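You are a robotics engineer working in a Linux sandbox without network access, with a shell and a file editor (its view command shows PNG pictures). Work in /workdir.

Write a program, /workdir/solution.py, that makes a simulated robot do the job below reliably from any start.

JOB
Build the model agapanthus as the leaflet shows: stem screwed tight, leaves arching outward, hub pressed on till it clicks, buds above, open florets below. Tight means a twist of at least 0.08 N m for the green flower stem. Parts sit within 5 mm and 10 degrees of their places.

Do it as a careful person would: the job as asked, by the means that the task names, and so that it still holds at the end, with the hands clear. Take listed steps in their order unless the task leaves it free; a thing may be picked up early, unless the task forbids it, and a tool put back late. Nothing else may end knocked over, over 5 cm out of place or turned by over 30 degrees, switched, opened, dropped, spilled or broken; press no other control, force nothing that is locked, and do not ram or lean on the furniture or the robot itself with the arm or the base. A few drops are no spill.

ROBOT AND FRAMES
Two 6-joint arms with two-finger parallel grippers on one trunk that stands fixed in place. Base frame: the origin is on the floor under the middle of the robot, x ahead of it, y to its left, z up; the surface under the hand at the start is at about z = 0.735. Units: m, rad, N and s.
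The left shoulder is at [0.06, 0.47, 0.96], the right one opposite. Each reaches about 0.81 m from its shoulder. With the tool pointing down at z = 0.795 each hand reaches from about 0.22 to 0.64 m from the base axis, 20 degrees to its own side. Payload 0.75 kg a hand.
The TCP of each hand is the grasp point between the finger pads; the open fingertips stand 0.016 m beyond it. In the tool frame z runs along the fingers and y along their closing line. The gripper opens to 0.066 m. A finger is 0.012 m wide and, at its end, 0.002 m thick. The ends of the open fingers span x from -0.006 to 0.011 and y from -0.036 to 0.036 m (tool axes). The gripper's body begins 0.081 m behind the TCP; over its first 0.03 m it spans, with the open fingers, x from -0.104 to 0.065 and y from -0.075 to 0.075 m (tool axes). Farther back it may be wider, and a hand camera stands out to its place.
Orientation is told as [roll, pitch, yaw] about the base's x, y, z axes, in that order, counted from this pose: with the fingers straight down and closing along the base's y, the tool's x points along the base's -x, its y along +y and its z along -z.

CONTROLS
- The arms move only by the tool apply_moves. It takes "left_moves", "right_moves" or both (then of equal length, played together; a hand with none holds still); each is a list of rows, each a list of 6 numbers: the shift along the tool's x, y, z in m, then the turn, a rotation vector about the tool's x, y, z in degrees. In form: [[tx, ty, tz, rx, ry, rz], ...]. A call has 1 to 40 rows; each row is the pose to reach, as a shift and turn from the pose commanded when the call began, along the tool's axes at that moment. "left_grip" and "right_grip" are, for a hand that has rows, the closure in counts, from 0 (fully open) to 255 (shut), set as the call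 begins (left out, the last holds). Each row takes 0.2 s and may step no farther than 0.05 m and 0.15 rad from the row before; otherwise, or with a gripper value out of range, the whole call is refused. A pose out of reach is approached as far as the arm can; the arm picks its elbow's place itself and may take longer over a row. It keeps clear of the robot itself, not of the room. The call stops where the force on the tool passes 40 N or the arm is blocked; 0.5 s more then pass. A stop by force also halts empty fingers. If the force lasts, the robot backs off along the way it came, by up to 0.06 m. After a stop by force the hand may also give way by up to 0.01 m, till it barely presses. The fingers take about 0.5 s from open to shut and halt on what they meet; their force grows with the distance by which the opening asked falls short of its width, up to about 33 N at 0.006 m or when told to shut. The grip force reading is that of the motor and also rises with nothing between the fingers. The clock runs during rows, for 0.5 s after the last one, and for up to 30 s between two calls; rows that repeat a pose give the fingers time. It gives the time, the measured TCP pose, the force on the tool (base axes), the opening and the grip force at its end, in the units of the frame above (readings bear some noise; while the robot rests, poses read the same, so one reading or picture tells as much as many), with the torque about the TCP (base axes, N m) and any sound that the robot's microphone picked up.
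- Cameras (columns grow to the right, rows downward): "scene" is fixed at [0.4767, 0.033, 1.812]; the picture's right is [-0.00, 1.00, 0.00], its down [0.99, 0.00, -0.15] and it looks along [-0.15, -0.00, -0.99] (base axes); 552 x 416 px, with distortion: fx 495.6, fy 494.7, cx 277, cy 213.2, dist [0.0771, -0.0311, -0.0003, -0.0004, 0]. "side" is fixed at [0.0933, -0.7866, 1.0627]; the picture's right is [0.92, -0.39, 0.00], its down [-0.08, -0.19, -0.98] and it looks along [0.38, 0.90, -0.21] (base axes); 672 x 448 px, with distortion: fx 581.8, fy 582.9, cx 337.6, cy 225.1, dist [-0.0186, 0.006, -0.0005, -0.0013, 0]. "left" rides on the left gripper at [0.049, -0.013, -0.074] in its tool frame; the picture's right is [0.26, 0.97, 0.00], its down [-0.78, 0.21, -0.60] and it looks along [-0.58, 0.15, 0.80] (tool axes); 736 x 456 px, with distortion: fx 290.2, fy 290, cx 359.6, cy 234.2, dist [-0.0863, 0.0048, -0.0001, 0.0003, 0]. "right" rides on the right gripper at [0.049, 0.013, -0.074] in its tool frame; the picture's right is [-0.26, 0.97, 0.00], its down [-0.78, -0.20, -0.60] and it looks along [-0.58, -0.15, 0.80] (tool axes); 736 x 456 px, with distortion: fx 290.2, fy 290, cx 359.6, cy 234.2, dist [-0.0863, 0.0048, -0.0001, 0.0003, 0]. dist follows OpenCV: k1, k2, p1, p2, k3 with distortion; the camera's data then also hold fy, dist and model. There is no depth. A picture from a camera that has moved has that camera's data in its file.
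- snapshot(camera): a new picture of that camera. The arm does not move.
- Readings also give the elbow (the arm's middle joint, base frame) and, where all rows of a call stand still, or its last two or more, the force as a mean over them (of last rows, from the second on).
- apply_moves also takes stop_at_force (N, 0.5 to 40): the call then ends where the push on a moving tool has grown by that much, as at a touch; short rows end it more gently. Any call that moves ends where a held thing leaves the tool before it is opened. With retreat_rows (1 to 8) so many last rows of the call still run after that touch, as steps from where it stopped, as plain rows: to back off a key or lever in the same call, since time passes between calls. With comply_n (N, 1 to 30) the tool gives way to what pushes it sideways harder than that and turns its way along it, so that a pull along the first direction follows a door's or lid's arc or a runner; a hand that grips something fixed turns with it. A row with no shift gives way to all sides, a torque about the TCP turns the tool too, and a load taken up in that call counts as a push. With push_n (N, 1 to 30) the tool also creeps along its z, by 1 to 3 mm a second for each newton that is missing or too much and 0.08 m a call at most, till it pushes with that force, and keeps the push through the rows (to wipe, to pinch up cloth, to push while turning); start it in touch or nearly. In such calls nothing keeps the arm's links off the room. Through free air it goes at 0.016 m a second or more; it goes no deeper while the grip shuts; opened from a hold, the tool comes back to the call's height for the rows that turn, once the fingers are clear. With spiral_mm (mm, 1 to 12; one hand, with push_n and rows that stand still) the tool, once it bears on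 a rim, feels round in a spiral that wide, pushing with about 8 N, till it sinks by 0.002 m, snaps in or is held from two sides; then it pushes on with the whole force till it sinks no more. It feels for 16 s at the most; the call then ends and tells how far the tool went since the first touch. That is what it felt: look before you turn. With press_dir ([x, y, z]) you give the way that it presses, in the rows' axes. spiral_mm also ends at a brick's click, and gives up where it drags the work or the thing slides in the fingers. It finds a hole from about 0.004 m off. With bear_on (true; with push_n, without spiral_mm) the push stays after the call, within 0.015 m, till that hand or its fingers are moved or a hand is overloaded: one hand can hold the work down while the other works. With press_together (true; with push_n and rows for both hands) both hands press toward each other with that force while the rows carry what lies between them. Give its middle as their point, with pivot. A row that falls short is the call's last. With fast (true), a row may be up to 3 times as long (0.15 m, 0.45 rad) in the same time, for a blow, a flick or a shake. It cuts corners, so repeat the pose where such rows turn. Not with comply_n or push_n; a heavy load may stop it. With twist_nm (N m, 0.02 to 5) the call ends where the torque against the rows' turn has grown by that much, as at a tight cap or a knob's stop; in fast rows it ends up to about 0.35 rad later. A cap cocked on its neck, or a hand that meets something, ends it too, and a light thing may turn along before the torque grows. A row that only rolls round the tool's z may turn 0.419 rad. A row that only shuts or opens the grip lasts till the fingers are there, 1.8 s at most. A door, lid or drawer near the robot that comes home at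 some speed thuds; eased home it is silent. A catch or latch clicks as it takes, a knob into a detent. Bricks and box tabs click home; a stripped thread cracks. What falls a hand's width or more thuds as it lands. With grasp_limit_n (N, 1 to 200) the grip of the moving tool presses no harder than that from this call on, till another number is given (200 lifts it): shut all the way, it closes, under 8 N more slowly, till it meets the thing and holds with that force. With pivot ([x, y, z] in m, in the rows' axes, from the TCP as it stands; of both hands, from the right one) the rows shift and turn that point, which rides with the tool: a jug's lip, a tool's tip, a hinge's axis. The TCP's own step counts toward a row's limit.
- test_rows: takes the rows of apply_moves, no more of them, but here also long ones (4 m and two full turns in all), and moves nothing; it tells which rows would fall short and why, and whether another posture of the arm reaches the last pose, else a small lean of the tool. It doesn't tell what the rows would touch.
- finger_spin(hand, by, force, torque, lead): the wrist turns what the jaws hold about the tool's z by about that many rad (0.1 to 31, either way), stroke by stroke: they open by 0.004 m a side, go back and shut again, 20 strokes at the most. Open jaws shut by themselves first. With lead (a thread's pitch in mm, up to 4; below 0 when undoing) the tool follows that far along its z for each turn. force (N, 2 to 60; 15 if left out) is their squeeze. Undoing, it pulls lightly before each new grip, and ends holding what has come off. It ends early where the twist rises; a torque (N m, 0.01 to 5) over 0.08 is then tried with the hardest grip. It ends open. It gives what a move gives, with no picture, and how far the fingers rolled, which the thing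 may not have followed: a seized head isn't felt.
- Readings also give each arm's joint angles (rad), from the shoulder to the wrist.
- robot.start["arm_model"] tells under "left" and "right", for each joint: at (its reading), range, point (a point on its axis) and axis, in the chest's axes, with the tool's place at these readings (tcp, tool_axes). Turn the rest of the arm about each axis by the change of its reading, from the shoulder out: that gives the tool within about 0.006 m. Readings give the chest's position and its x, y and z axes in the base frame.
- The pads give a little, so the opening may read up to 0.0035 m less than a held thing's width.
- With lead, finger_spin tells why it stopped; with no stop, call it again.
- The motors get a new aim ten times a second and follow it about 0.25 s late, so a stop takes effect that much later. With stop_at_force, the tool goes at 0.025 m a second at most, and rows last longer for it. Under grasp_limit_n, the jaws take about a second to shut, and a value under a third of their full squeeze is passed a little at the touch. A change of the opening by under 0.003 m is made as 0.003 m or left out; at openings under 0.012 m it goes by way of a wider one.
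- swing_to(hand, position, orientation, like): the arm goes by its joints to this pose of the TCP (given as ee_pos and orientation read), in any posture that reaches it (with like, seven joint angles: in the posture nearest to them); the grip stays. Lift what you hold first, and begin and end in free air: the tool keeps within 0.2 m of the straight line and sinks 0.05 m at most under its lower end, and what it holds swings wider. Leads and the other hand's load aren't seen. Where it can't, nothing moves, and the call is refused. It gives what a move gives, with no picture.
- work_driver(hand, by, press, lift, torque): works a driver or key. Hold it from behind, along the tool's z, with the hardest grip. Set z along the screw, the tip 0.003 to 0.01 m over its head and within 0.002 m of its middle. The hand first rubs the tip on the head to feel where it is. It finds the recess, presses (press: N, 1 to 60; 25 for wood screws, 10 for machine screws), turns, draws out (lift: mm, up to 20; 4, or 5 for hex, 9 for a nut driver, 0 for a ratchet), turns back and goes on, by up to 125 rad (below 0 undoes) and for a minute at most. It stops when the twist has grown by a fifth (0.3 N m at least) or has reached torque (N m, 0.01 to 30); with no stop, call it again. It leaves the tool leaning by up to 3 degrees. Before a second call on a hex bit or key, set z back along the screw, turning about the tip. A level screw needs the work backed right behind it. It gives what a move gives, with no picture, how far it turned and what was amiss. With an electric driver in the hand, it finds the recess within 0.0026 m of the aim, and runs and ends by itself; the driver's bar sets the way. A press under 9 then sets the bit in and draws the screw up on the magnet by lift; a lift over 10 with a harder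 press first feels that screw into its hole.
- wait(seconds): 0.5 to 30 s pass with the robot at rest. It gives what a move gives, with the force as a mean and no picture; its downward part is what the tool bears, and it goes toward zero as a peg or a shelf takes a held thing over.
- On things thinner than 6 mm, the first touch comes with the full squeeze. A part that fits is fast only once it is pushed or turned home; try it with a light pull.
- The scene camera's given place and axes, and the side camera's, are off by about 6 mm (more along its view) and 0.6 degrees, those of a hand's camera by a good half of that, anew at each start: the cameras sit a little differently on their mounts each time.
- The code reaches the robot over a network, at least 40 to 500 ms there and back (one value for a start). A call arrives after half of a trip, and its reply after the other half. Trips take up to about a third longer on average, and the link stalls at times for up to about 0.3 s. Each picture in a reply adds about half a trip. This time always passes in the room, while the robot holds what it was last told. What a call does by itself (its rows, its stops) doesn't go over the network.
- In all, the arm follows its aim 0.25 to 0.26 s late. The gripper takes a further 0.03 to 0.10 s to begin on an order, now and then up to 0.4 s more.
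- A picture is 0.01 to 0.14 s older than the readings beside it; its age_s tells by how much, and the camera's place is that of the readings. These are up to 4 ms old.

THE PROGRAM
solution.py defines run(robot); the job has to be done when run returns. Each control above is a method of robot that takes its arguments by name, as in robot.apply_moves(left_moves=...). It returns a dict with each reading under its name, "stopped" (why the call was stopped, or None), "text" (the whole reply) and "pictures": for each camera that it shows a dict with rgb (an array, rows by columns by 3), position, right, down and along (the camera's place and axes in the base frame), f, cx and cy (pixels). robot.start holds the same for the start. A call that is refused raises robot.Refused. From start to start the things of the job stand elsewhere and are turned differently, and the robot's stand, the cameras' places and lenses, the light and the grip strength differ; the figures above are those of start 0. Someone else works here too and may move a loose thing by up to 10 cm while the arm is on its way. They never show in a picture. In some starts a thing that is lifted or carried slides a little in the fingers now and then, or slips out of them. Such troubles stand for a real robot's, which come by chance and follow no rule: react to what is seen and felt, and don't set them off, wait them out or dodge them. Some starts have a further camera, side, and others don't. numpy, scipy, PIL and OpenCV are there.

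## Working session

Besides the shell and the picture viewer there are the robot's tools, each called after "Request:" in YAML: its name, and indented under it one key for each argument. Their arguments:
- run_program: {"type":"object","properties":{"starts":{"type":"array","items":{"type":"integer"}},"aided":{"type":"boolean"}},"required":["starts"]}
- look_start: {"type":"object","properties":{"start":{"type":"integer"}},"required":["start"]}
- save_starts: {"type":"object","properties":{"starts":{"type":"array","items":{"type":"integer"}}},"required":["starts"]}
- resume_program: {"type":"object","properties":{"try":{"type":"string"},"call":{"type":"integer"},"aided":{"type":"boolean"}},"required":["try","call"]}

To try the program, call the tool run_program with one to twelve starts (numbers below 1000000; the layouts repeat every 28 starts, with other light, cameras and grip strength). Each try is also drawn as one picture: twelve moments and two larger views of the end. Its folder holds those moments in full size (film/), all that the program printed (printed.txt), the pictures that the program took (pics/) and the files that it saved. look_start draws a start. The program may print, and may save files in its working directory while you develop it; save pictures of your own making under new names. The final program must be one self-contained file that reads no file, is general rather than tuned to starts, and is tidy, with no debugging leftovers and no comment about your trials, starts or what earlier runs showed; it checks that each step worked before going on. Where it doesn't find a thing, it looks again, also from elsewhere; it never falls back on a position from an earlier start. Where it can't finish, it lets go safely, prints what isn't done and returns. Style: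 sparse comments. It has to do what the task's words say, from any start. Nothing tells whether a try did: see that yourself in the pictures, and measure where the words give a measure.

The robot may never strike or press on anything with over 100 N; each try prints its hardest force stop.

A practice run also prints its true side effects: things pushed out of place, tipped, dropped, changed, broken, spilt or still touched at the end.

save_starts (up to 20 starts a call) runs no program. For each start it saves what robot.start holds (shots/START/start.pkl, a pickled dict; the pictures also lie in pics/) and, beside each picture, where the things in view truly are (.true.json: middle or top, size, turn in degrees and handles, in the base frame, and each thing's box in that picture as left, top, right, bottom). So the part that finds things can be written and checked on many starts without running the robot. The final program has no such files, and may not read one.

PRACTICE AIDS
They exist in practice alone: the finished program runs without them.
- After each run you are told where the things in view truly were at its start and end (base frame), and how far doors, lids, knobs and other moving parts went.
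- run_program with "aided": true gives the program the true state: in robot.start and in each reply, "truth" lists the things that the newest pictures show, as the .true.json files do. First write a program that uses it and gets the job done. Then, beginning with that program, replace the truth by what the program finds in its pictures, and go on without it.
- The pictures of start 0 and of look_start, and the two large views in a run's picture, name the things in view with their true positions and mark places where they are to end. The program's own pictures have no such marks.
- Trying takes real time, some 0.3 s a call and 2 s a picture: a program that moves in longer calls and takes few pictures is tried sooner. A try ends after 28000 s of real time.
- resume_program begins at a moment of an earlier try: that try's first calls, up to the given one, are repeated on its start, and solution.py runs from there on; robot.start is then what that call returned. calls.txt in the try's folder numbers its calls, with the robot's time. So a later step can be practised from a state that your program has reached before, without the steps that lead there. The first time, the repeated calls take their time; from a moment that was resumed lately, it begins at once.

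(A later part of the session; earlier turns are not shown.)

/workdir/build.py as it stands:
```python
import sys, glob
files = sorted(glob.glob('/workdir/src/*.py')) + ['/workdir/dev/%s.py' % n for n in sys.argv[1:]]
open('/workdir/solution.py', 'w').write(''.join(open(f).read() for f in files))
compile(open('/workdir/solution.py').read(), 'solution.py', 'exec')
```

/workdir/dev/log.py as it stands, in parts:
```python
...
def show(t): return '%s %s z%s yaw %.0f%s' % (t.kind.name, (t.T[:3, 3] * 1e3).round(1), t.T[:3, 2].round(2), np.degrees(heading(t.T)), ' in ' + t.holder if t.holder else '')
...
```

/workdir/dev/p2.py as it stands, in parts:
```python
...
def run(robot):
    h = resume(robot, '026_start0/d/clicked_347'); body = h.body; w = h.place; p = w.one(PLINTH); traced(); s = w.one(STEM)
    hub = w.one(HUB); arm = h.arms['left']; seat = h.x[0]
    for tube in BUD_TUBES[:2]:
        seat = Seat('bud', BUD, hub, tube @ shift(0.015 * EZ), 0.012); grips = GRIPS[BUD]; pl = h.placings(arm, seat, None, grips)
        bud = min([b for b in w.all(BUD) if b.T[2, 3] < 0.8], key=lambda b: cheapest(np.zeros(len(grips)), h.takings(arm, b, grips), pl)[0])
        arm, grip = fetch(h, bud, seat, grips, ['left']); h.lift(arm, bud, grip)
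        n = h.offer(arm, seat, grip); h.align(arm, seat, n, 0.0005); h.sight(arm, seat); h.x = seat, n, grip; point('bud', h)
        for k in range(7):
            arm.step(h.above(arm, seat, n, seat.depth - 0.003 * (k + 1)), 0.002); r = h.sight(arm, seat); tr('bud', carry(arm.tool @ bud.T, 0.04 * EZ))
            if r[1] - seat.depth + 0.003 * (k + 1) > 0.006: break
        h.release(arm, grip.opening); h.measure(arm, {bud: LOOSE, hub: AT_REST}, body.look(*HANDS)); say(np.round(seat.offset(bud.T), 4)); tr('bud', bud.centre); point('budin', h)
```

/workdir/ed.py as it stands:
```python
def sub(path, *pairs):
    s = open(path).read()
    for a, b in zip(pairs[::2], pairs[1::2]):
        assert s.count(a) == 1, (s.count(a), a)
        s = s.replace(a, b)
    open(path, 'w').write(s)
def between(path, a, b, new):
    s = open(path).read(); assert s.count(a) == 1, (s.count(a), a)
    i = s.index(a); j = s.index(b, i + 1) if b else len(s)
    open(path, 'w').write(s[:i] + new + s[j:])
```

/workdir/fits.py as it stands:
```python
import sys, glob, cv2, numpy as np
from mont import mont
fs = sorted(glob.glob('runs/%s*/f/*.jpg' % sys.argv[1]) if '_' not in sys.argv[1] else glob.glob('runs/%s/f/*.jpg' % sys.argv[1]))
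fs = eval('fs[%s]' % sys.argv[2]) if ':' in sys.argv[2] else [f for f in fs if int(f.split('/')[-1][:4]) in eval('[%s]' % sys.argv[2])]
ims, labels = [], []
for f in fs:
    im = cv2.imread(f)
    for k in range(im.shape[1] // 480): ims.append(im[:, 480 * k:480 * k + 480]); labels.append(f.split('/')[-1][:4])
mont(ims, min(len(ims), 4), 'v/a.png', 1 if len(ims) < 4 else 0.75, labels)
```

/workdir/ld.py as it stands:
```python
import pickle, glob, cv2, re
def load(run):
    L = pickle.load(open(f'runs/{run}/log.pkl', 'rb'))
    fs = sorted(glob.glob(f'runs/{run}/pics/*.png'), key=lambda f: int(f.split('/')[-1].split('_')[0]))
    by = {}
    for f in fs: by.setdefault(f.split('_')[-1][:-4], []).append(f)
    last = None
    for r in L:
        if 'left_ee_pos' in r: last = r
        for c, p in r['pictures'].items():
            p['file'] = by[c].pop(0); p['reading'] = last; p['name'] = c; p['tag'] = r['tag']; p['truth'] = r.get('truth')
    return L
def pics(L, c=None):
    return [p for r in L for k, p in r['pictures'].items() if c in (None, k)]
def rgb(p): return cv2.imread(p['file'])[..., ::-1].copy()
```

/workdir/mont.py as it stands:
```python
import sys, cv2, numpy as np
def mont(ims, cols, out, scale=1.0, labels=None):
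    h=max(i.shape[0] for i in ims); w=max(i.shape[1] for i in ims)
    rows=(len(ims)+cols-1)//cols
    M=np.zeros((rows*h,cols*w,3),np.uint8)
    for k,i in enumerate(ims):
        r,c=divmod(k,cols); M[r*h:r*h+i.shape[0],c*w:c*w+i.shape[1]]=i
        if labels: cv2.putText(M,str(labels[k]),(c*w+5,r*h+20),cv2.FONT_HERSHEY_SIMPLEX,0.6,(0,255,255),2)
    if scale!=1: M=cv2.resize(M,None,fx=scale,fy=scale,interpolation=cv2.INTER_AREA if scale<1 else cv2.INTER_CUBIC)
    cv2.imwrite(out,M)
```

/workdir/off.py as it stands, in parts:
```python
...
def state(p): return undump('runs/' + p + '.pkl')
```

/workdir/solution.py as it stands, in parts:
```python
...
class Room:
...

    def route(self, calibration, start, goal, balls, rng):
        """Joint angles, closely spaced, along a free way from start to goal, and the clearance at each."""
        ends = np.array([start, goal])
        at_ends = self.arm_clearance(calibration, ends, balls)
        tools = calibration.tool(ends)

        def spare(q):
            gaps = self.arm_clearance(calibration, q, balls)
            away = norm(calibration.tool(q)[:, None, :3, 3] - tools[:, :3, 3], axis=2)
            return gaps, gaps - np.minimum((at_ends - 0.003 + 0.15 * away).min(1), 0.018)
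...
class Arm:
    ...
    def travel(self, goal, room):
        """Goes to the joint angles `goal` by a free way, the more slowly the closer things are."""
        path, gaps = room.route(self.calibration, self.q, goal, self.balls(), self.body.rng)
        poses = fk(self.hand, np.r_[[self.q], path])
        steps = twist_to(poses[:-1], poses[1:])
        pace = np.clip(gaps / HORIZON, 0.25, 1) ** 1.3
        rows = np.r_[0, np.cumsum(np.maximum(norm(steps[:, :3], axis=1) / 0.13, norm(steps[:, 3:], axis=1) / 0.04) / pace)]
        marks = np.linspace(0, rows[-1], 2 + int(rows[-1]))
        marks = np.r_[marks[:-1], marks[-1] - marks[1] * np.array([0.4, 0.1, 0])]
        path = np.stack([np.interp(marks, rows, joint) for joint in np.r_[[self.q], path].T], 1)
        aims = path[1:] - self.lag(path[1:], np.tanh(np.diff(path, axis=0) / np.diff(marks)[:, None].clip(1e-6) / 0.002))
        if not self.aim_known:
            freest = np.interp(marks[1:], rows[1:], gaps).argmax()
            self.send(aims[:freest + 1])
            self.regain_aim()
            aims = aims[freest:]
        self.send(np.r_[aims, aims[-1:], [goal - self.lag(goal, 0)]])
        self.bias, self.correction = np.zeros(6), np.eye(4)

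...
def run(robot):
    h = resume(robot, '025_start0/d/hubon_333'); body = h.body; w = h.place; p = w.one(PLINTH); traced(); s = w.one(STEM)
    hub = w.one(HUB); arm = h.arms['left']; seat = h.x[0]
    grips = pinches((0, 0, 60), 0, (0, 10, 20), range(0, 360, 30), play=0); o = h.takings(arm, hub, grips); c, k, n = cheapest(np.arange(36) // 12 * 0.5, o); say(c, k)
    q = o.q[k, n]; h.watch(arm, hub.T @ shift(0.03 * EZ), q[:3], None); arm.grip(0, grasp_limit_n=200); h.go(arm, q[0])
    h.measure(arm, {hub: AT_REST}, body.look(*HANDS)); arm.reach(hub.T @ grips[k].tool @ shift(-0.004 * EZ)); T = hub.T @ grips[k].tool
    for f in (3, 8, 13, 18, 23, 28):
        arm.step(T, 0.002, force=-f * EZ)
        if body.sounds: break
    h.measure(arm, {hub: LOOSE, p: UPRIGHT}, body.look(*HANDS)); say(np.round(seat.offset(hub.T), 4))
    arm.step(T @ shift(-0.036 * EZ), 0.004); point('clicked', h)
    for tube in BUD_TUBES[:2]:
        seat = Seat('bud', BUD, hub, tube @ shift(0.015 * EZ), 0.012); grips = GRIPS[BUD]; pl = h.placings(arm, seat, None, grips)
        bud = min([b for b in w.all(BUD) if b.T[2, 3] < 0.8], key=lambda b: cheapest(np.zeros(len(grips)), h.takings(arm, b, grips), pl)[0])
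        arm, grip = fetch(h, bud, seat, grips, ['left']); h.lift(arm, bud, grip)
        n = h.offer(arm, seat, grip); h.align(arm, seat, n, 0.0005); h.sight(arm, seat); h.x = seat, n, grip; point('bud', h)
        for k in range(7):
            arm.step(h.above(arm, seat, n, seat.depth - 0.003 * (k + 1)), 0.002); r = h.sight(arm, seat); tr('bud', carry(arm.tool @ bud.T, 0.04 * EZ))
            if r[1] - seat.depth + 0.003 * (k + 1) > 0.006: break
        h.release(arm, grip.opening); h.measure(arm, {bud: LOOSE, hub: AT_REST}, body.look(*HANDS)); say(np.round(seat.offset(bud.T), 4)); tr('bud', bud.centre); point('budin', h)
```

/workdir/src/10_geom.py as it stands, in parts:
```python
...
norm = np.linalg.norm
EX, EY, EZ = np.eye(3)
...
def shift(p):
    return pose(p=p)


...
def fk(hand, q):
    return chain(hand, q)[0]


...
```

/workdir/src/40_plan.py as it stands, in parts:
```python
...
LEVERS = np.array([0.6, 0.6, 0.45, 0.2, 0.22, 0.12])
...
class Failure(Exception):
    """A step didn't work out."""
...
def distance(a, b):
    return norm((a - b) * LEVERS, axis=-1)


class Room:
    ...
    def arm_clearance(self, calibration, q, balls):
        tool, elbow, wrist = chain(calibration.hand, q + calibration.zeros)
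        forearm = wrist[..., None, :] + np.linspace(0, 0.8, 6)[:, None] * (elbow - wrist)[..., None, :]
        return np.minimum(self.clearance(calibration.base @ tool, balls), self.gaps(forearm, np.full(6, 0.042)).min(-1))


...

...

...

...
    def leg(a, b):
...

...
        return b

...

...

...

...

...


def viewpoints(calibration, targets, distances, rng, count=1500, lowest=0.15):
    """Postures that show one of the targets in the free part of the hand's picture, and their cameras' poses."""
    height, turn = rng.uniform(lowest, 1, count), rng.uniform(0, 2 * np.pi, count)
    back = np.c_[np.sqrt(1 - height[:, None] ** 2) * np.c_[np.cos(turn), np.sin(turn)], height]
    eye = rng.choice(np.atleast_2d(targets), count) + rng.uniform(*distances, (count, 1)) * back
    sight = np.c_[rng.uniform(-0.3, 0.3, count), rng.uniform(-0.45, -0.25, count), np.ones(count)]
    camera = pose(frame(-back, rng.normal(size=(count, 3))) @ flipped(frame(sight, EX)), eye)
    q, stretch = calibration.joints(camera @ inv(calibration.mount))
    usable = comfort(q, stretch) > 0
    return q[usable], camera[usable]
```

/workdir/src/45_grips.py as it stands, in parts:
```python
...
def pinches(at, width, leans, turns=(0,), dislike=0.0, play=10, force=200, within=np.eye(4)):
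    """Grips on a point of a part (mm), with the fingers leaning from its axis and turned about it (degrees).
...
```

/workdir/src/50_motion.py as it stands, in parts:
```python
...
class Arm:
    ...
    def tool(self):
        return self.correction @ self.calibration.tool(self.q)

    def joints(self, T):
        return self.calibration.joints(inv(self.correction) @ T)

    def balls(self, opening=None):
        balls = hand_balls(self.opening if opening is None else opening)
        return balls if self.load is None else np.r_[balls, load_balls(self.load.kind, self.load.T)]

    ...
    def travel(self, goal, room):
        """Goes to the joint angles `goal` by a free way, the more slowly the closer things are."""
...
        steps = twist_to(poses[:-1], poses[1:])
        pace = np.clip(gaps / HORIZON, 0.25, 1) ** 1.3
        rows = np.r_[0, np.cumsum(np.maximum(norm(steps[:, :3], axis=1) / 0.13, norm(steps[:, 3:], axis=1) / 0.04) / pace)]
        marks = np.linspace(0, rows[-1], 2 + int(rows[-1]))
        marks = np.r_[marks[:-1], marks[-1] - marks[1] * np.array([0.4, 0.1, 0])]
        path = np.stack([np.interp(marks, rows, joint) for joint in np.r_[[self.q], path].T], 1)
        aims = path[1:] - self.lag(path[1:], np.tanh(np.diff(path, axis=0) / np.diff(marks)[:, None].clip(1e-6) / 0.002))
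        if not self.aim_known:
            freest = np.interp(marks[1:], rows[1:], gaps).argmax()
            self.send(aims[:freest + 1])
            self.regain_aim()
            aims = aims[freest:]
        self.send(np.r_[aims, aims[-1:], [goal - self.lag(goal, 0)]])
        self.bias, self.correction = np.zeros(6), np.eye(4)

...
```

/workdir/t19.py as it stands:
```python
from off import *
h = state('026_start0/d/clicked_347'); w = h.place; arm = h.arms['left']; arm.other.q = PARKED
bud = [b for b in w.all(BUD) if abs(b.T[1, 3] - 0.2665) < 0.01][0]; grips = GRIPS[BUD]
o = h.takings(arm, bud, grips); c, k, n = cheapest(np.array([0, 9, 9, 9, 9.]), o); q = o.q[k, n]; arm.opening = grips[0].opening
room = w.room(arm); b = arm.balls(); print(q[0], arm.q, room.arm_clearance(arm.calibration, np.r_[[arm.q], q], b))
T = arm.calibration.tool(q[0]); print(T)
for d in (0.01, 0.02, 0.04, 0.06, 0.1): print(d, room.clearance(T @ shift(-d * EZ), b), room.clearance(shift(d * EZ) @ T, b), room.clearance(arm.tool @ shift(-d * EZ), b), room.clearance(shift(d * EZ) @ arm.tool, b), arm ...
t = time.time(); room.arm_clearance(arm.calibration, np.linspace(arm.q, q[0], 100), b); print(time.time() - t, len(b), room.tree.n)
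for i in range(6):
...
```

```bash
cd /workdir; cat > e_.py <<'EOF'
from ed import *
between('src/40_plan.py', "\n    def route(self", "\n\ndef viewpoints", '''

class Route:
    """The search for an arm's way between two postures. The farther from both, the more clearance it keeps."""

    def __init__(self, room, calibration, ends, balls):
        self.room, self.calibration, self.ends, self.balls = room, calibration, np.array(ends), balls
        self.at_ends, self.tools, self.margin = self.gaps(self.ends), calibration.tool(self.ends), 0.018

    def gaps(self, q):
        return self.room.arm_clearance(self.calibration, q, self.balls)

    @staticmethod
    def leg(a, b):
        return np.linspace(a, b, 2 + int(np.abs((b - a) * LEVERS).sum() / 0.014))[1:]

    def advance(self, a, b):
        """The posture b if the straight way to it is free, else one well before the obstacle."""
        way = self.leg(a, b)
        for first in range(0, len(way), 16):
            q = way[first:first + 16]
            away = norm(self.calibration.tool(q)[:, None, :3, 3] - self.tools[:, :3, 3], axis=2)
            blocked = self.gaps(q) < np.minimum((self.at_ends - 0.003 + 8 * self.margin * away).min(1), self.margin)
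            if blocked.any():
                return np.r_[[a], way][int(0.6 * (first + blocked.argmax()))]
        return b

    def beside(self, q, rng):
        """A posture drawn back and up from q, or one anywhere around it."""
        T = shift(rng.random(3) ** 2 * [-0.06, 0, 0.2]) @ self.calibration.tool(q) @ shift(-0.1 * rng.random() * EZ)
        drawn, stretch = self.calibration.joints(T)
        if stretch > 0.6 or rng.random() < 0.4:
            drawn = q + rng.random() * (0.12 * rng.normal(size=6) / LEVERS - [0, 0.3, 0, 0, 0, 0])
        return np.clip(drawn, [-1, -1.2, 0.5, -3, 0.2, -3], [2, 1.15, 2.6, 3, 1.85, 3])

    def corners(self, rng):
        """Grows ways from both ends till they meet."""
        trees = [[[end]] for end in self.ends]

        def grow(tree, q):
            way = min(tree, key=lambda way: distance(way[-1], q))
            tree.append(way + [self.advance(way[-1], q)])
            return tree[-1][-1]

        for attempt in range(240):
            self.margin = 0.018 if attempt < 80 else 0.008
            own, other = trees[attempt % 2], trees[1 - attempt % 2]
            q = grow(own, self.beside(own[rng.integers(len(own))][-1], rng)) if attempt else own[0][0]
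            if grow(other, q) is q:
                return trees[0][-1] + trees[1][-1][-2::-1]
        raise Failure('no free way for the %s arm' % self.calibration.hand)

    def path(self, rng):
        corners, legs = self.corners(rng), []
        while len(corners) > 1:
            far = next((k for k in range(len(corners) - 1, 1, -1) if self.advance(corners[0], corners[k]) is corners[k]), 1)
            legs.append(self.leg(corners[0], corners[far]))
            corners = corners[far:]
        return np.concatenate(legs)
''')
sub('src/50_motion.py', "        path, gaps = room.route(self.calibration, self.q, goal, self.balls(), self.body.rng)\n        poses = fk(self.hand, np.r_[[self.q], path])",
 "        route = Route(room, self.calibration, (self.q, goal), self.balls())\n        path = route.path(self.body.rng)\n        gaps, poses = route.gaps(path), fk(self.hand, np.r_[[self.q], path])")
between('dev/p2.py', "    grips = pinches((0, 0, 60)", "    for tube in", "")
sub('dev/p2.py', '025_start0/d/hubon_333', '026_start0/d/clicked_347')
EOF
python e_.py; cat >> t19.py <<'EOF'
for i in range(6):
    t = time.time(); r = Route(room, arm.calibration, (arm.q, q[0]), b); p = r.path(h.rng); print(time.time() - t, len(p), r.margin, len(r.leg(arm.q, q[0])), r.gaps(p).min())
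EOF
python t19.py | tail -6; python build.py log x p2
```

```text
0.05390477180480957 192 0.018 105 0.013227334390993464
0.0900416374206543 143 0.018 105 0.013418626098486243
0.04221343994140625 148 0.018 105 0.012375365139848153
0.04553723335266113 164 0.018 105 0.012261197323353262
0.04220771789550781 154 0.018 105 0.01232533253886416
0.04282522201538086 161 0.018 105 0.013418626098486243
```

Request:
resume_program:
  try: "026_start0"
  call: 347
  aided: true

```text
start 0: the program ran to its end; ended at 642 s after 100 calls; force stops 0; side effects: none; picture: runs/027_start0/film.png
truly, at the start (base frame, m): stone plinth middle [0.5, 0.041, 0.761], turned -113.0 degrees; strap leaf middle [0.375, -0.302, 0.786], turned -90.0 degrees; strap leaf middle [0.425, -0.302, 0.786], turned -90.0 degrees; strap leaf middle [0.475, -0.302, 0.786], turned -90.0 degrees; strap leaf middle [0.525, -0.302, 0.786], turned -90.0 degrees; purple bud middle [0.388, 0.398, 0.778], turned -88.0 degrees; purple bud middle [0.389, 0.333, 0.778], turned -88.0 degrees; purple bud middle [0.391, 0.268, 0.778], turned -88.0 degrees; purple bud middle [0.393, 0.203, 0.778], turned -88.0 degrees; purple bud middle [0.458, 0.4, 0.778], turned -88.0 degrees; purple bud middle [0.459, 0.335, 0.778], turned -88.0 degrees; open blue floret middle [0.321, 0.105, 0.745], turned 54.0 degrees; open blue floret middle [0.264, 0.162, 0.739], turned 114.0 degrees; open blue floret middle [0.414, 0.444, 0.745], turned 82.0 degrees; open blue floret middle [0.569, 0.178, 0.745], turned -66.0 degrees; open blue floret middle [0.573, 0.242, 0.745], turned 173.0 degrees
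truly, at the end (base frame, m): stone plinth middle [0.395, 0.027, 0.761], turned -123.0 degrees; strap leaf middle [0.375, -0.302, 0.786], turned -90.0 degrees; strap leaf middle [0.425, -0.302, 0.786], turned -90.0 degrees; strap leaf middle [0.358, -0.031, 0.804], turned -123.0 degrees; strap leaf middle [0.525, -0.302, 0.786], turned -90.0 degrees; purple bud middle [0.388, 0.398, 0.778], turned -88.0 degrees; purple bud middle [0.389, 0.333, 0.778], turned -88.0 degrees; purple bud middle [0.398, 0.028, 0.989], turned -179.0 degrees; purple bud middle [0.412, 0.052, 0.979], turned -5.0 degrees; purple bud middle [0.458, 0.4, 0.778], turned -88.0 degrees; purple bud middle [0.459, 0.335, 0.778], turned -88.0 degrees; open blue floret middle [0.321, 0.105, 0.745], turned 54.0 degrees; open blue floret middle [0.264, 0.162, 0.739], turned 114.0 degrees; open blue floret middle [0.414, 0.444, 0.745], turned 82.0 degrees; open blue floret middle [0.569, 0.178, 0.745], turned -66.0 degrees; open blue floret middle [0.573, 0.242, 0.745], turned 173.0 degrees
```

```bash
cd /workdir; cut -c1-180 runs/027_start0/trace.txt | grep -v "measure.* in left hub"; python fits.py 027 -4:
```

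```text
[347 t0 w13 c2] plan bud [393.4 266.5 738.8] z[-0.01 -0.01  1.  ] yaw 1 1.4405141209800398 left 0
[350 t556 w19 c2] travel left [ 1.    0.42  2.23 -1.28  0.83  2.47]
[351 t556 w20 c2] measure [0.83] bud [393.7 266.8 738.8] z[0. 0. 1.] yaw 1
[352 t558 w21 c2]   drive 5 [0.1 0.8 0.7] [-3.   2.1  1.6] 0.0152 
[353 t558 w22 c2] measure [0.71] bud [393.5 266.5 738.9] z[0.01 0.01 1.  ] yaw 1
[354 t560 w23 c2]   drive 7 [ 0.  -0.3  0. ] [-2.6  2.   1.8] 0.0152 
[355 t562 w24 c2] grip left 0.0056
[356 t564 w27 c2]   drive 11 [-1.1  1.5 -0.1] [ 0.8  1.1 -2.4] 0.0052 
[357 t564 w28 c2] measure [0.82] bud [25.5 -0.1 31.3] z[-0.71 -0.   -0.7 ] yaw 0 in left
[358 t568 w31 c2] travel right [ 0.73  0.4   2.05  2.5   1.07 -1.16]
[359 t573 w37 c2] travel left [ 0.82  0.23  1.6   0.5   0.61 -0.66]
[361 t573 w38 c3] sight aside 2.1 over mouth 15.6 turn 1.5
[362 t575 w40 c3]   drive 4 [ 0.9  0.8 -0.5] [-3.8  4.1 -2.1] 0.0052 
[363 t576 w41 c3]   drive 1 [0.3 0.3 0.7] [ 0.5  0.4 -1.6] 0.0052 
[365 t576 w42 c3] sight aside 1.7 over mouth 7.2 turn 0.2
[366 t578 w43 c3]   drive 3 [-0.3  0.1  2.1] [ 1.2 -1.   1.1] 0.0052 
[367 t578 w44 c3]   drive 1 [-1.4 -0.4 -0.8] [ 2.4 -2.1  0.8] 0.0052 
[368 t579 w45 c3]   drive 1 [-0.1 -0.1 -0.2] [-0.2 -0.3 -0.6] 0.0052 
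[369 t580 w46 c3]   drive 1 [-0.2 -0.1 -0.1] [ 0.2  0.7 -0.4] 0.0052 
[371 t580 w47 c3] sight aside 1.0 over mouth 1.9 turn 0.4
[371 t580 w47 c3] POINT bud_371
[372 t582 w49 c3]   drive 3 [-0.9  0.4 -0.6] [ 0.8 -1.2  0.4] 0.0052 
[374 t582 w50 c3] sight aside 0.6 over mouth -4.0 turn 0.3
[374 t582 w50 c3] TRUTH purple bud [0.396, 0.028, 0.998] 0 [0.959, 1.037]
[375 t583 w52 c3]   drive 2 [-0.7  0.2 -0.6] [ 3.  -2.6  1.9] 0.0052 
[377 t583 w54 c3] sight aside 0.6 over mouth -6.7 turn 0.4
[377 t583 w54 c3] TRUTH purple bud [0.396, 0.028, 0.995] 0 [0.957, 1.034]
[378 t584 w55 c3]   drive 2 [-1.5 -0.8 -0.8] [-0.7  2.1  0.8] 0.0052 
[380 t584 w57 c4] sight aside 0.8 over mouth -10.2 turn 0.2
[380 t584 w57 c4] TRUTH purple bud [0.395, 0.027, 0.992] 0 [0.953, 1.031]
[381 t586 w58 c4]   drive 1 [-0.6 -0.5  2.2] [ 0.9 -1.7  1.6] 0.0052 
[383 t586 w60 c4] sight aside 0.8 over mouth -10.2 turn 0.2
[383 t586 w60 c4] TRUTH purple bud [0.396, 0.027, 0.992] 0 [0.953, 1.031]
[384 t588 w62 c4]   drive 3 [-0.6 -0.7  2. ] [-0.9  1.9  4.8] 0.0048 
[386 t588 w64 c4] sight aside 0.7 over mouth -12.9 turn 0.6
[386 t588 w64 c4] TRUTH purple bud [0.396, 0.026, 0.989] 1 [0.95, 1.028]
[387 t589 w65 c4]   drive 3 [ 0.1 -1.5  5. ] [ 0.4 -0.2  7.7] 0.0044 
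[389 t589 w67 c4] sight aside 0.3 over mouth -12.9 turn 2.2
[389 t589 w67 c4] TRUTH purple bud [0.397, 0.026, 0.989] 2 [0.95, 1.028]
[390 t591 w69 c4]   drive 5 [-0.9 -0.3  8.6] [ 0.9 -0.5  4.1] 0.0044 
[392 t591 w71 c4] sight aside 0.7 over mouth -13.0 turn 0.5
[392 t591 w71 c4] TRUTH purple bud [0.396, 0.027, 0.989] 0 [0.95, 1.028]
[394 t595 w73 c4]   drive 10 [-0.5 -0.8  0.6] [ 3.2 -2.8  0.7] 0.0144 
[396 t595 w75 c5] measure [0.92 0.85] bud [397.9  25.4 951.4] z[0.01 0.01 1.  ] yaw 111 hub [397.6  25.6 910. ] z[0.   0.01 1.  ] yaw 21
[396 t595 w75 c5] [ 0.0006 -0.0011  0.0086]
[396 t595 w75 c5] TRUTH purple bud [0.396, 0.027, 0.989] 0 [0.95, 1.028]
[396 t595 w75 c5] POINT budin_396
[396 t595 w76 c5] plan bud [395.4 200.6 738.3] z[-0.01  0.    1.  ] yaw 1 1.4207238155505428 left 0
[397 t600 w78 c6] travel left [ 0.27  0.64  1.74  0.86  1.16 -2.3 ]
[398 t600 w79 c6] measure [0.73] bud [394.8 200.6 738.8] z[-0.01 -0.    1.  ] yaw 1
[399 t602 w80 c6]   drive 5 [-1.7  0.7 -0.8] [0.5 2.  1.1] 0.0144 
[400 t603 w80 c6]   drive 1 [-0.6  0.6 -0.4] [-1.6  0.2 -0.3] 0.0144 
[401 t604 w81 c6]   drive 1 [ 1.8 -0.3  1. ] [-2.7  0.4 -1.4] 0.0144 
[402 t604 w81 c6]   drive 1 [-0.1  0.3 -0.2] [ 2.5 -0.6 -0.1] 0.0144 
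[403 t604 w82 c6] measure [0.67] bud [394.9 200.8 739.3] z[-0.    0.01  1.  ] yaw 1
[404 t606 w83 c6]   drive 7 [-1.6 -0.6 -0.5] [ 0.7 -0.2  1.8] 0.0144 
[405 t607 w83 c6]   drive 1 [-0.8 -0.2 -0.7] [-1.6  0.5 -0.3] 0.0144 
[406 t608 w84 c6]   drive 1 [-0.5 -0.1 -0.5] [-1.6  1.1 -0.4] 0.0144 
[407 t609 w85 c6] grip left 0.0056
[408 t612 w88 c6]   drive 11 [-2.3  0.9 -0.3] [ 0.3 -0.1 -2.5] 0.0044 
[409 t612 w88 c6] measure [0.65] bud [25.2 -0.2 33.4] z[-0.68 -0.01 -0.73] yaw 0 in left
[409 t612 w88 c6] measure [0.17] bud [ 5.8  1.1 51.3] z[ 0.12 -0.03 -0.99] yaw -0 in left
[409 t612 w88 c6] measure [0.18] bud [ 5.7  1.2 51.6] z[ 0.13 -0.04 -0.99] yaw -0 in left
[409 t612 w89 c6] measure [0.31] bud [20.1  1.1 44.8] z[-0.11 -0.07 -0.99] yaw -0 in left
[409 t612 w89 c6] measure [0.26] bud [11.2  1.9 52.5] z[ 0.02 -0.05 -1.  ] yaw -0 in left
[409 t612 w89 c6] measure [0.58] bud [22.   1.1 45.2] z[-0.43 -0.05 -0.9 ] yaw -1 in left
[409 t612 w89 c6] measure [0.32] bud [22.1  0.6 41.1] z[-0.16 -0.06 -0.99] yaw -0 in left
[410 t617 w93 c6] travel right [0.7  0.37 1.88 1.81 0.82 0.67]
[411 t621 w97 c7] travel left [ 0.64  0.22  1.81  1.32  0.62 -1.  ]
[413 t621 w99 c7] sight aside 1.6 over mouth 16.5 turn 3.4
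[414 t623 w100 c7]   drive 4 [ 0.7  0.2 -0.1] [ 0.5 -0.8  1.3] 0.0044 
[416 t623 w102 c7] sight aside 1.8 over mouth 6.2 turn 0.1
[417 t624 w103 c7]   drive 2 [ 0.   0.4 -0.7] [1.  0.  1.5] 0.0044 
[418 t625 w104 c7]   drive 1 [-0.9  0.1 -1. ] [-1.1  1.1 -0.5] 0.0044 
[419 t626 w104 c7]   drive 1 [ 0.5  1.2 -0.6] [-1.8  0.1 -1.2] 0.0044 
[420 t627 w105 c7]   drive 1 [-0.1  0.2  0. ] [-0.6  2.2 -1.8] 0.0044 
[422 t627 w107 c7] sight aside 1.1 over mouth 1.8 turn 0.3
[422 t627 w107 c7] POINT bud_422
[423 t628 w108 c7]   drive 3 [-0.6 -0.2  0.1] [0.5 0.5 1.4] 0.0044 
[425 t628 w110 c7] sight aside 0.5 over mouth -3.6 turn 0.1
[425 t628 w110 c7] TRUTH purple bud [0.396, 0.027, 0.989] 1 [0.95, 1.028]
[425 t628 w110 c7] TRUTH purple bud [0.413, 0.054, 0.989] 32 [0.952, 1.026]
[426 t630 w111 c7]   drive 2 [-0.6 -0.4  0.6] [1.3 0.1 1.3] 0.0044 
[428 t630 w112 c7] sight aside 0.4 over mouth -6.1 turn 0.1
[428 t630 w112 c7] TRUTH purple bud [0.397, 0.026, 0.989] 5 [0.95, 1.028]
[428 t630 w112 c7] TRUTH purple bud [0.412, 0.053, 0.987] 32 [0.95, 1.024]
[429 t631 w114 c7]   drive 2 [-0.3 -0.1  0.2] [ 0.1 -0.3  1.8] 0.0044 
[431 t631 w115 c8] sight aside 0.6 over mouth -10.3 turn 0.5
[431 t631 w115 c8] TRUTH purple bud [0.399, 0.025, 0.989] 8 [0.949, 1.029]
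[431 t631 w115 c8] TRUTH purple bud [0.411, 0.051, 0.984] 32 [0.948, 1.021]
[432 t632 w117 c8]   drive 1 [-0.7 -0.1 -0. ] [ 2.9 -1.8 -0.2] 0.0044 
[434 t632 w118 c8] sight aside 0.6 over mouth -11.5 turn 0.5
[434 t632 w118 c8] TRUTH purple bud [0.393, 0.03, 0.989] 6 [0.949, 1.029]
[434 t632 w118 c8] TRUTH purple bud [0.411, 0.051, 0.982] 32 [0.945, 1.019]
[435 t634 w120 c8]   drive 2 [-0.1  0.4  2.8] [0.3 3.1 3.7] 0.0044 
[437 t634 w121 c8] sight aside 0.5 over mouth -12.6 turn 0.4
[437 t634 w121 c8] TRUTH purple bud [0.393, 0.03, 0.989] 6 [0.949, 1.028]
[437 t634 w121 c8] TRUTH purple bud [0.41, 0.05, 0.981] 32 [0.945, 1.018]
[438 t635 w123 c8]   drive 3 [1.4 2.  5.2] [-1.7  7.3  4.8] 0.0044 
[440 t635 w125 c8] sight aside 0.5 over mouth -12.7 turn 0.2
[440 t635 w125 c8] TRUTH purple bud [0.394, 0.03, 0.989] 6 [0.949, 1.028]
[440 t635 w125 c8] TRUTH purple bud [0.411, 0.049, 0.981] 32 [0.945, 1.018]
[441 t637 w128 c8]   drive 5 [3.5 2.5 8.2] [-0.6  5.4  7.5] 0.0044 
[443 t637 w130 c8] sight aside 0.7 over mouth -12.6 turn 0.4
[443 t637 w130 c8] TRUTH purple bud [0.395, 0.029, 0.989] 7 [0.95, 1.029]
[443 t637 w130 c8] TRUTH purple bud [0.412, 0.048, 0.982] 32 [0.945, 1.018]
[445 t642 w136 c8]   drive 10 [-0.  -0.4  1.4] [ 4.  -2.2 -0.4] 0.0144 
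[447 t642 w138 c9] measure [0.85 0.87] bud [401.2  31.  949.4] z[0.35 0.51 0.79] yaw 130 hub [397.5  25.3 909.7] z[ 0.   -0.01  1.  ] yaw 21
[447 t642 w138 c9] [ 0.0005 -0.001   0.1091]
[447 t642 w138 c9] TRUTH purple bud [0.398, 0.028, 0.989] 6 [0.95, 1.028]
[447 t642 w138 c9] TRUTH purple bud [0.412, 0.052, 0.979] 38 [0.943, 1.016]
[447 t642 w138 c9] POINT budin_447
```

View /workdir/v/a.png

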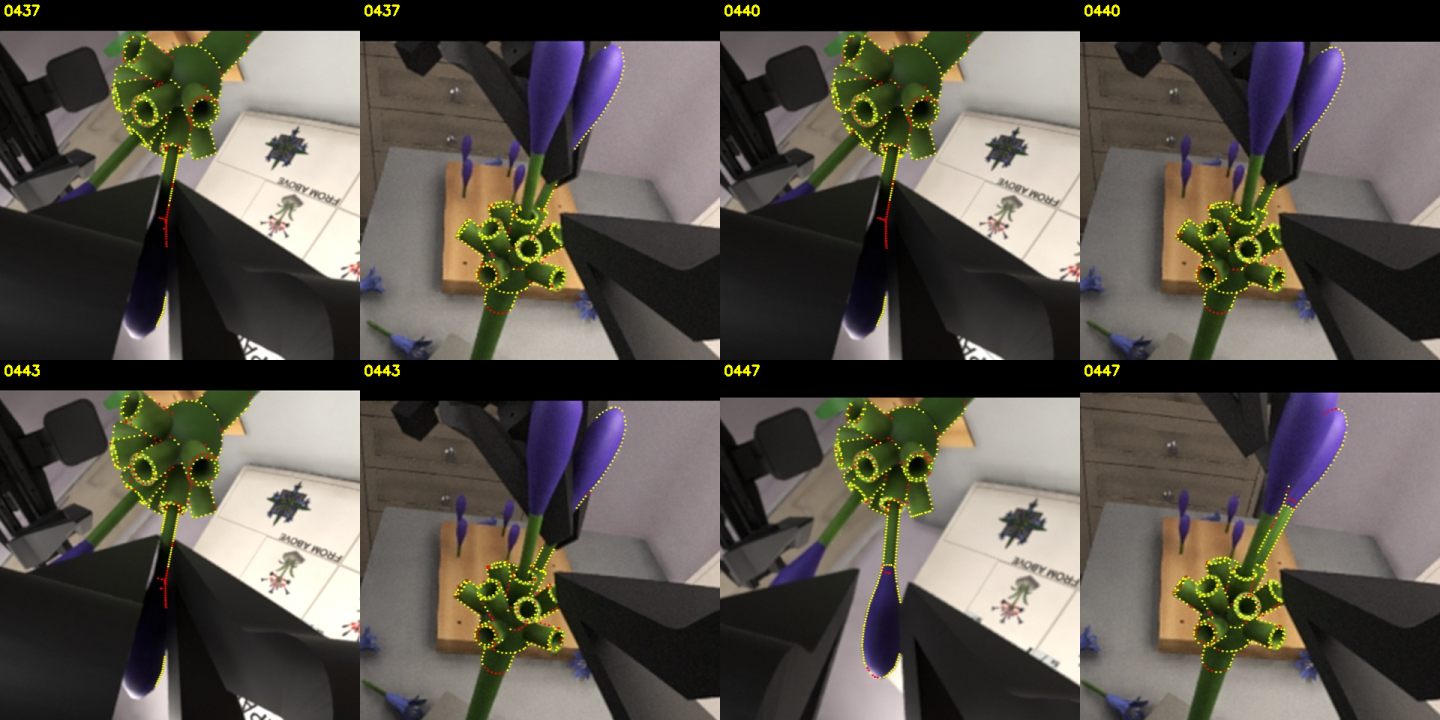

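```bash
cd /workdir
python fits.py 027 353,357,403,409; cp v/a.png v/b.png; python fits.py 027 -4:
```

```text
(no output)
```

View /workdir/v/b.png

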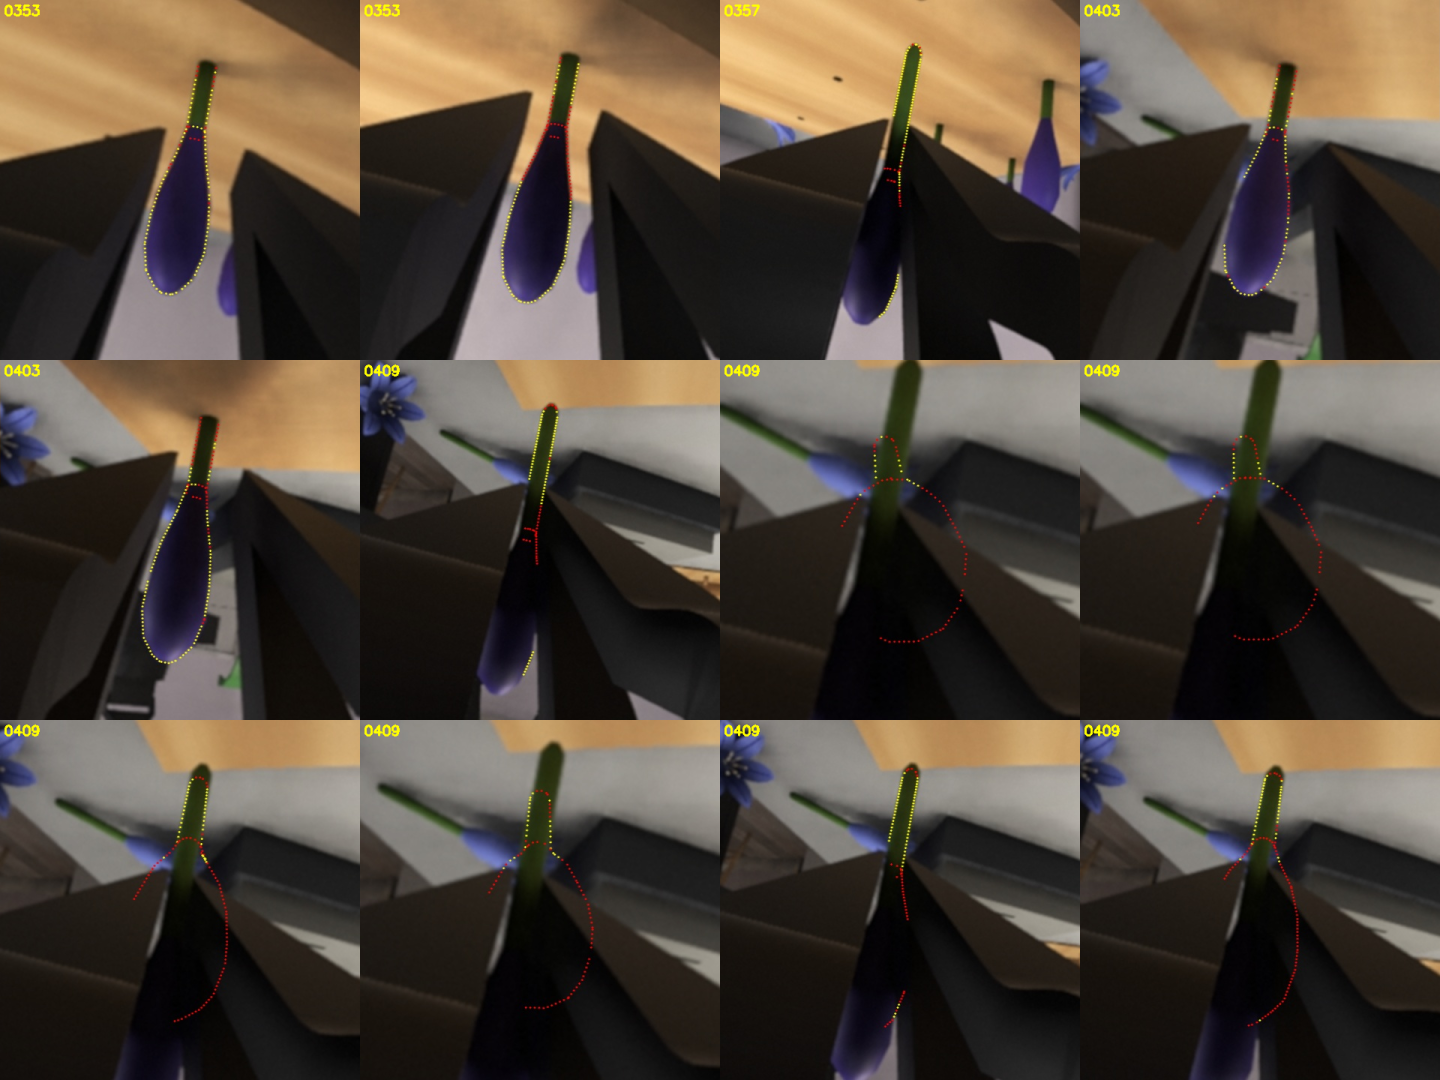

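```bash
cd /workdir; ls -la runs/008_start0/d runs/00[6-9]*/ | head -40; python - <<'EOF'
from off import *
w = state('008_start0/d/survey'); print(vars(w).keys())
for t in w.things: print(show(t))
EOF
cat runs/008_start0/trace.txt | cut -c1-150 | head -30
```

```text
runs/006_start0/:
total 1272
drwxr-xr-x  4 agent agent    4096 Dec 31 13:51 .
drwxr-xr-x 32 agent agent    4096 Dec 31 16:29 ..
-rw-r--r--  1 agent agent    1911 Jan  1  1970 calls.txt
drwxr-xr-x  2 agent agent    4096 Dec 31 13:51 film
-rw-r--r--  1 agent agent 1041084 Jan  1  1970 film.png
-rw-r--r--  1 agent agent  219918 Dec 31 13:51 log.pkl
drwxr-xr-x  2 agent agent    4096 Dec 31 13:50 pics
-rw-r--r--  1 agent agent     872 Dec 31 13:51 printed.txt
-rw-r--r--  1 agent agent    8605 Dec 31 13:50 solution.py

runs/006_start6/:
total 1304
drwxr-xr-x  4 agent agent    4096 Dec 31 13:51 .
drwxr-xr-x 32 agent agent    4096 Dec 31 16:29 ..
-rw-r--r--  1 agent agent    1913 Jan  1  1970 calls.txt
drwxr-xr-x  2 agent agent    4096 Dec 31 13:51 film
-rw-r--r--  1 agent agent 1073168 Jan  1  1970 film.png
-rw-r--r--  1 agent agent  219917 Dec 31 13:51 log.pkl
drwxr-xr-x  2 agent agent    4096 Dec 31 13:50 pics
-rw-r--r--  1 agent agent     880 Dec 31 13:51 printed.txt
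-rw-r--r--  1 agent agent    8605 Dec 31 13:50 solution.py

runs/007_start0/:
total 1796
drwxr-xr-x  4 agent agent    4096 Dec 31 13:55 .
drwxr-xr-x 32 agent agent    4096 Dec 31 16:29 ..
-rw-r--r--  1 agent agent    2828 Jan  1  1970 calls.txt
drwxr-xr-x  2 agent agent    4096 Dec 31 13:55 film
-rw-r--r--  1 agent agent 1146814 Jan  1  1970 film.png
-rw-r--r--  1 agent agent  652036 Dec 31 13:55 log.pkl
drwxr-xr-x  2 agent agent    4096 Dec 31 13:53 pics
-rw-r--r--  1 agent agent     414 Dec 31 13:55 printed.txt
-rw-r--r--  1 agent agent    8698 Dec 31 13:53 solution.py

runs/008_start0/:
total 2188
drwxr-xr-x  5 agent agent    4096 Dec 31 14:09 .
drwxr-xr-x 32 agent agent    4096 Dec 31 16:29 ..
dict_keys(['body', 'rig', 'arms', 'rng', 'things'])
bench [611.1   7.1 734.4] z[-0. -0.  1.] yaw -0
bud board [462.7 300.  735. ] z[ 0. -0.  1.] yaw 2
leaf rack [ 451.9 -271.4  735.3] z[-0.  0.  1.] yaw -0
plinth [502.1  38.6 735.1] z[-0.  0.  1.] yaw 67
stem [ 507.2 -212.5  740.5] z[0. 0. 1.] yaw -0
leaf [ 376.7 -270.7  740.2] z[ 0. -0.  1.] yaw -90
leaf [ 427.1 -270.7  740.1] z[-0.    0.01  1.  ] yaw -90
leaf [ 477.1 -270.5  740.9] z[-0.01  0.01  1.  ] yaw -89
leaf [ 527.3 -270.6  741.4] z[-0.01  0.01  1.  ] yaw -89
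bud [395.4 200.6 738.3] z[-0.01  0.    1.  ] yaw 1
bud [393.4 266.5 738.8] z[-0.01 -0.01  1.  ] yaw 1
bud [391.5 331.4 738.4] z[-0.   -0.01  1.  ] yaw 1
bud [389.6 397.3 738.1] z[ 0.   -0.02  1.  ] yaw 1
bud [462.4 333.6 738.4] z[-0.02 -0.01  1.  ] yaw 1
bud [460.2 398.7 738.3] z[-0.01 -0.01  1.  ] yaw 1
floret [604.4 192.7 735.2] z[-0.87 -0.45  0.23] yaw -65
floret [293.6 123.7 736. ] z[ 0.79 -0.58  0.21] yaw -93
floret [232.8 148.5 725.6] z[0.89 0.3  0.35] yaw -2
hub [ 449.2 -115.2  734.8] z[-0.    0.01  1.  ] yaw 86
[3 t5 w3 c0] travel left [  1.  -1. -10.  -2.  -1.  -2.]
[6 t10 w7 c0] travel right [-1.  0. -8.  2.  3. -3.]
[7 t14 w9 c0] travel left [ -2.   4. -10.  -3.   5.   6.]
[9 t19 w13 c0] travel left [ 1. -5.  1. -1. -3.  5.]
[11 t23 w16 c0] travel left [ 1. -4.  4. -0. -0.  4.]
[13 t26 w19 c1] travel left [ 1. -2. -3. -2.  2.  1.]
[15 t32 w23 c1] travel left [-1.  8. -4.  1. -0. -4.]
[18 t44 w31 c1] travel left [-1. -6. -2. -2. -2.  0.]
[20 t47 w33 c1] travel left [-2. -4.  5.  0. -2.  3.]
[22 t49 w36 c1] travel left [-1. -3. -5. -3. -0.  3.]
[25 t52 w39 c1] travel left [ 1. -2.  6. -0. -2.  1.]
[27 t55 w42 c1] travel left [-1. -3.  4. -1. -2. -2.]
[29 t58 w44 c1] travel left [ 1. -2. -7. -1. -3.  4.]
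[31 t65 w49 c1] travel left [-4. -8. -5.  3.  1. -5.]
[32 t68 w51 c1] travel right [-2. -3. -4. -1.  2.  1.]
[34 t75 w56 c1] travel right [  5.  -7.  -8. -18.  -2.  18.]
[36 t78 w58 c1] travel right [  0. -11.   2.  -6.  -1.   1.]
[38 t82 w62 c1] travel right [-2.  3. -6.  4. -2. -6.]
[40 t86 w65 c1] travel right [-1. -7.  6. -1. -2. -0.]
[42 t91 w69 c1] travel right [-2. -6.  1. -0. -3. -3.]
[44 t96 w72 c1] travel right [-1.  4. -6. -4.  1.  4.]
[46 t101 w76 c1] travel right [ 0.  2. -7. -0.  1. -3.]
[49 t104 w80 c1] travel right [ 3.  1.  2. -5. -3.  3.]
[51 t107 w83 c1] travel right [ 2. -1.  1. -3.  4.  1.]
[53 t110 w85 c1] travel right [-2.  0.  2. -1. -1. -3.]
[55 t115 w90 c1] travel right [ 4. -4. -6. -3.  1.  4.]
[55 t115 w94 c7] landmarks [238 296 221 294 318 301 336 294 148   2   8 326 242 235 395 332 368 407 373 103 106  72]
[57 t115 w99 c7] search
[57 t115 w99 c8] settle bud board [462.7 300.8 735. ] z[ 0. -0.  1.] yaw 1 0.81
[57 t115 w100 c8] settle leaf rack [ 452.2 -269.1  735. ] z[0. 0. 1.] yaw -0 0.82
```

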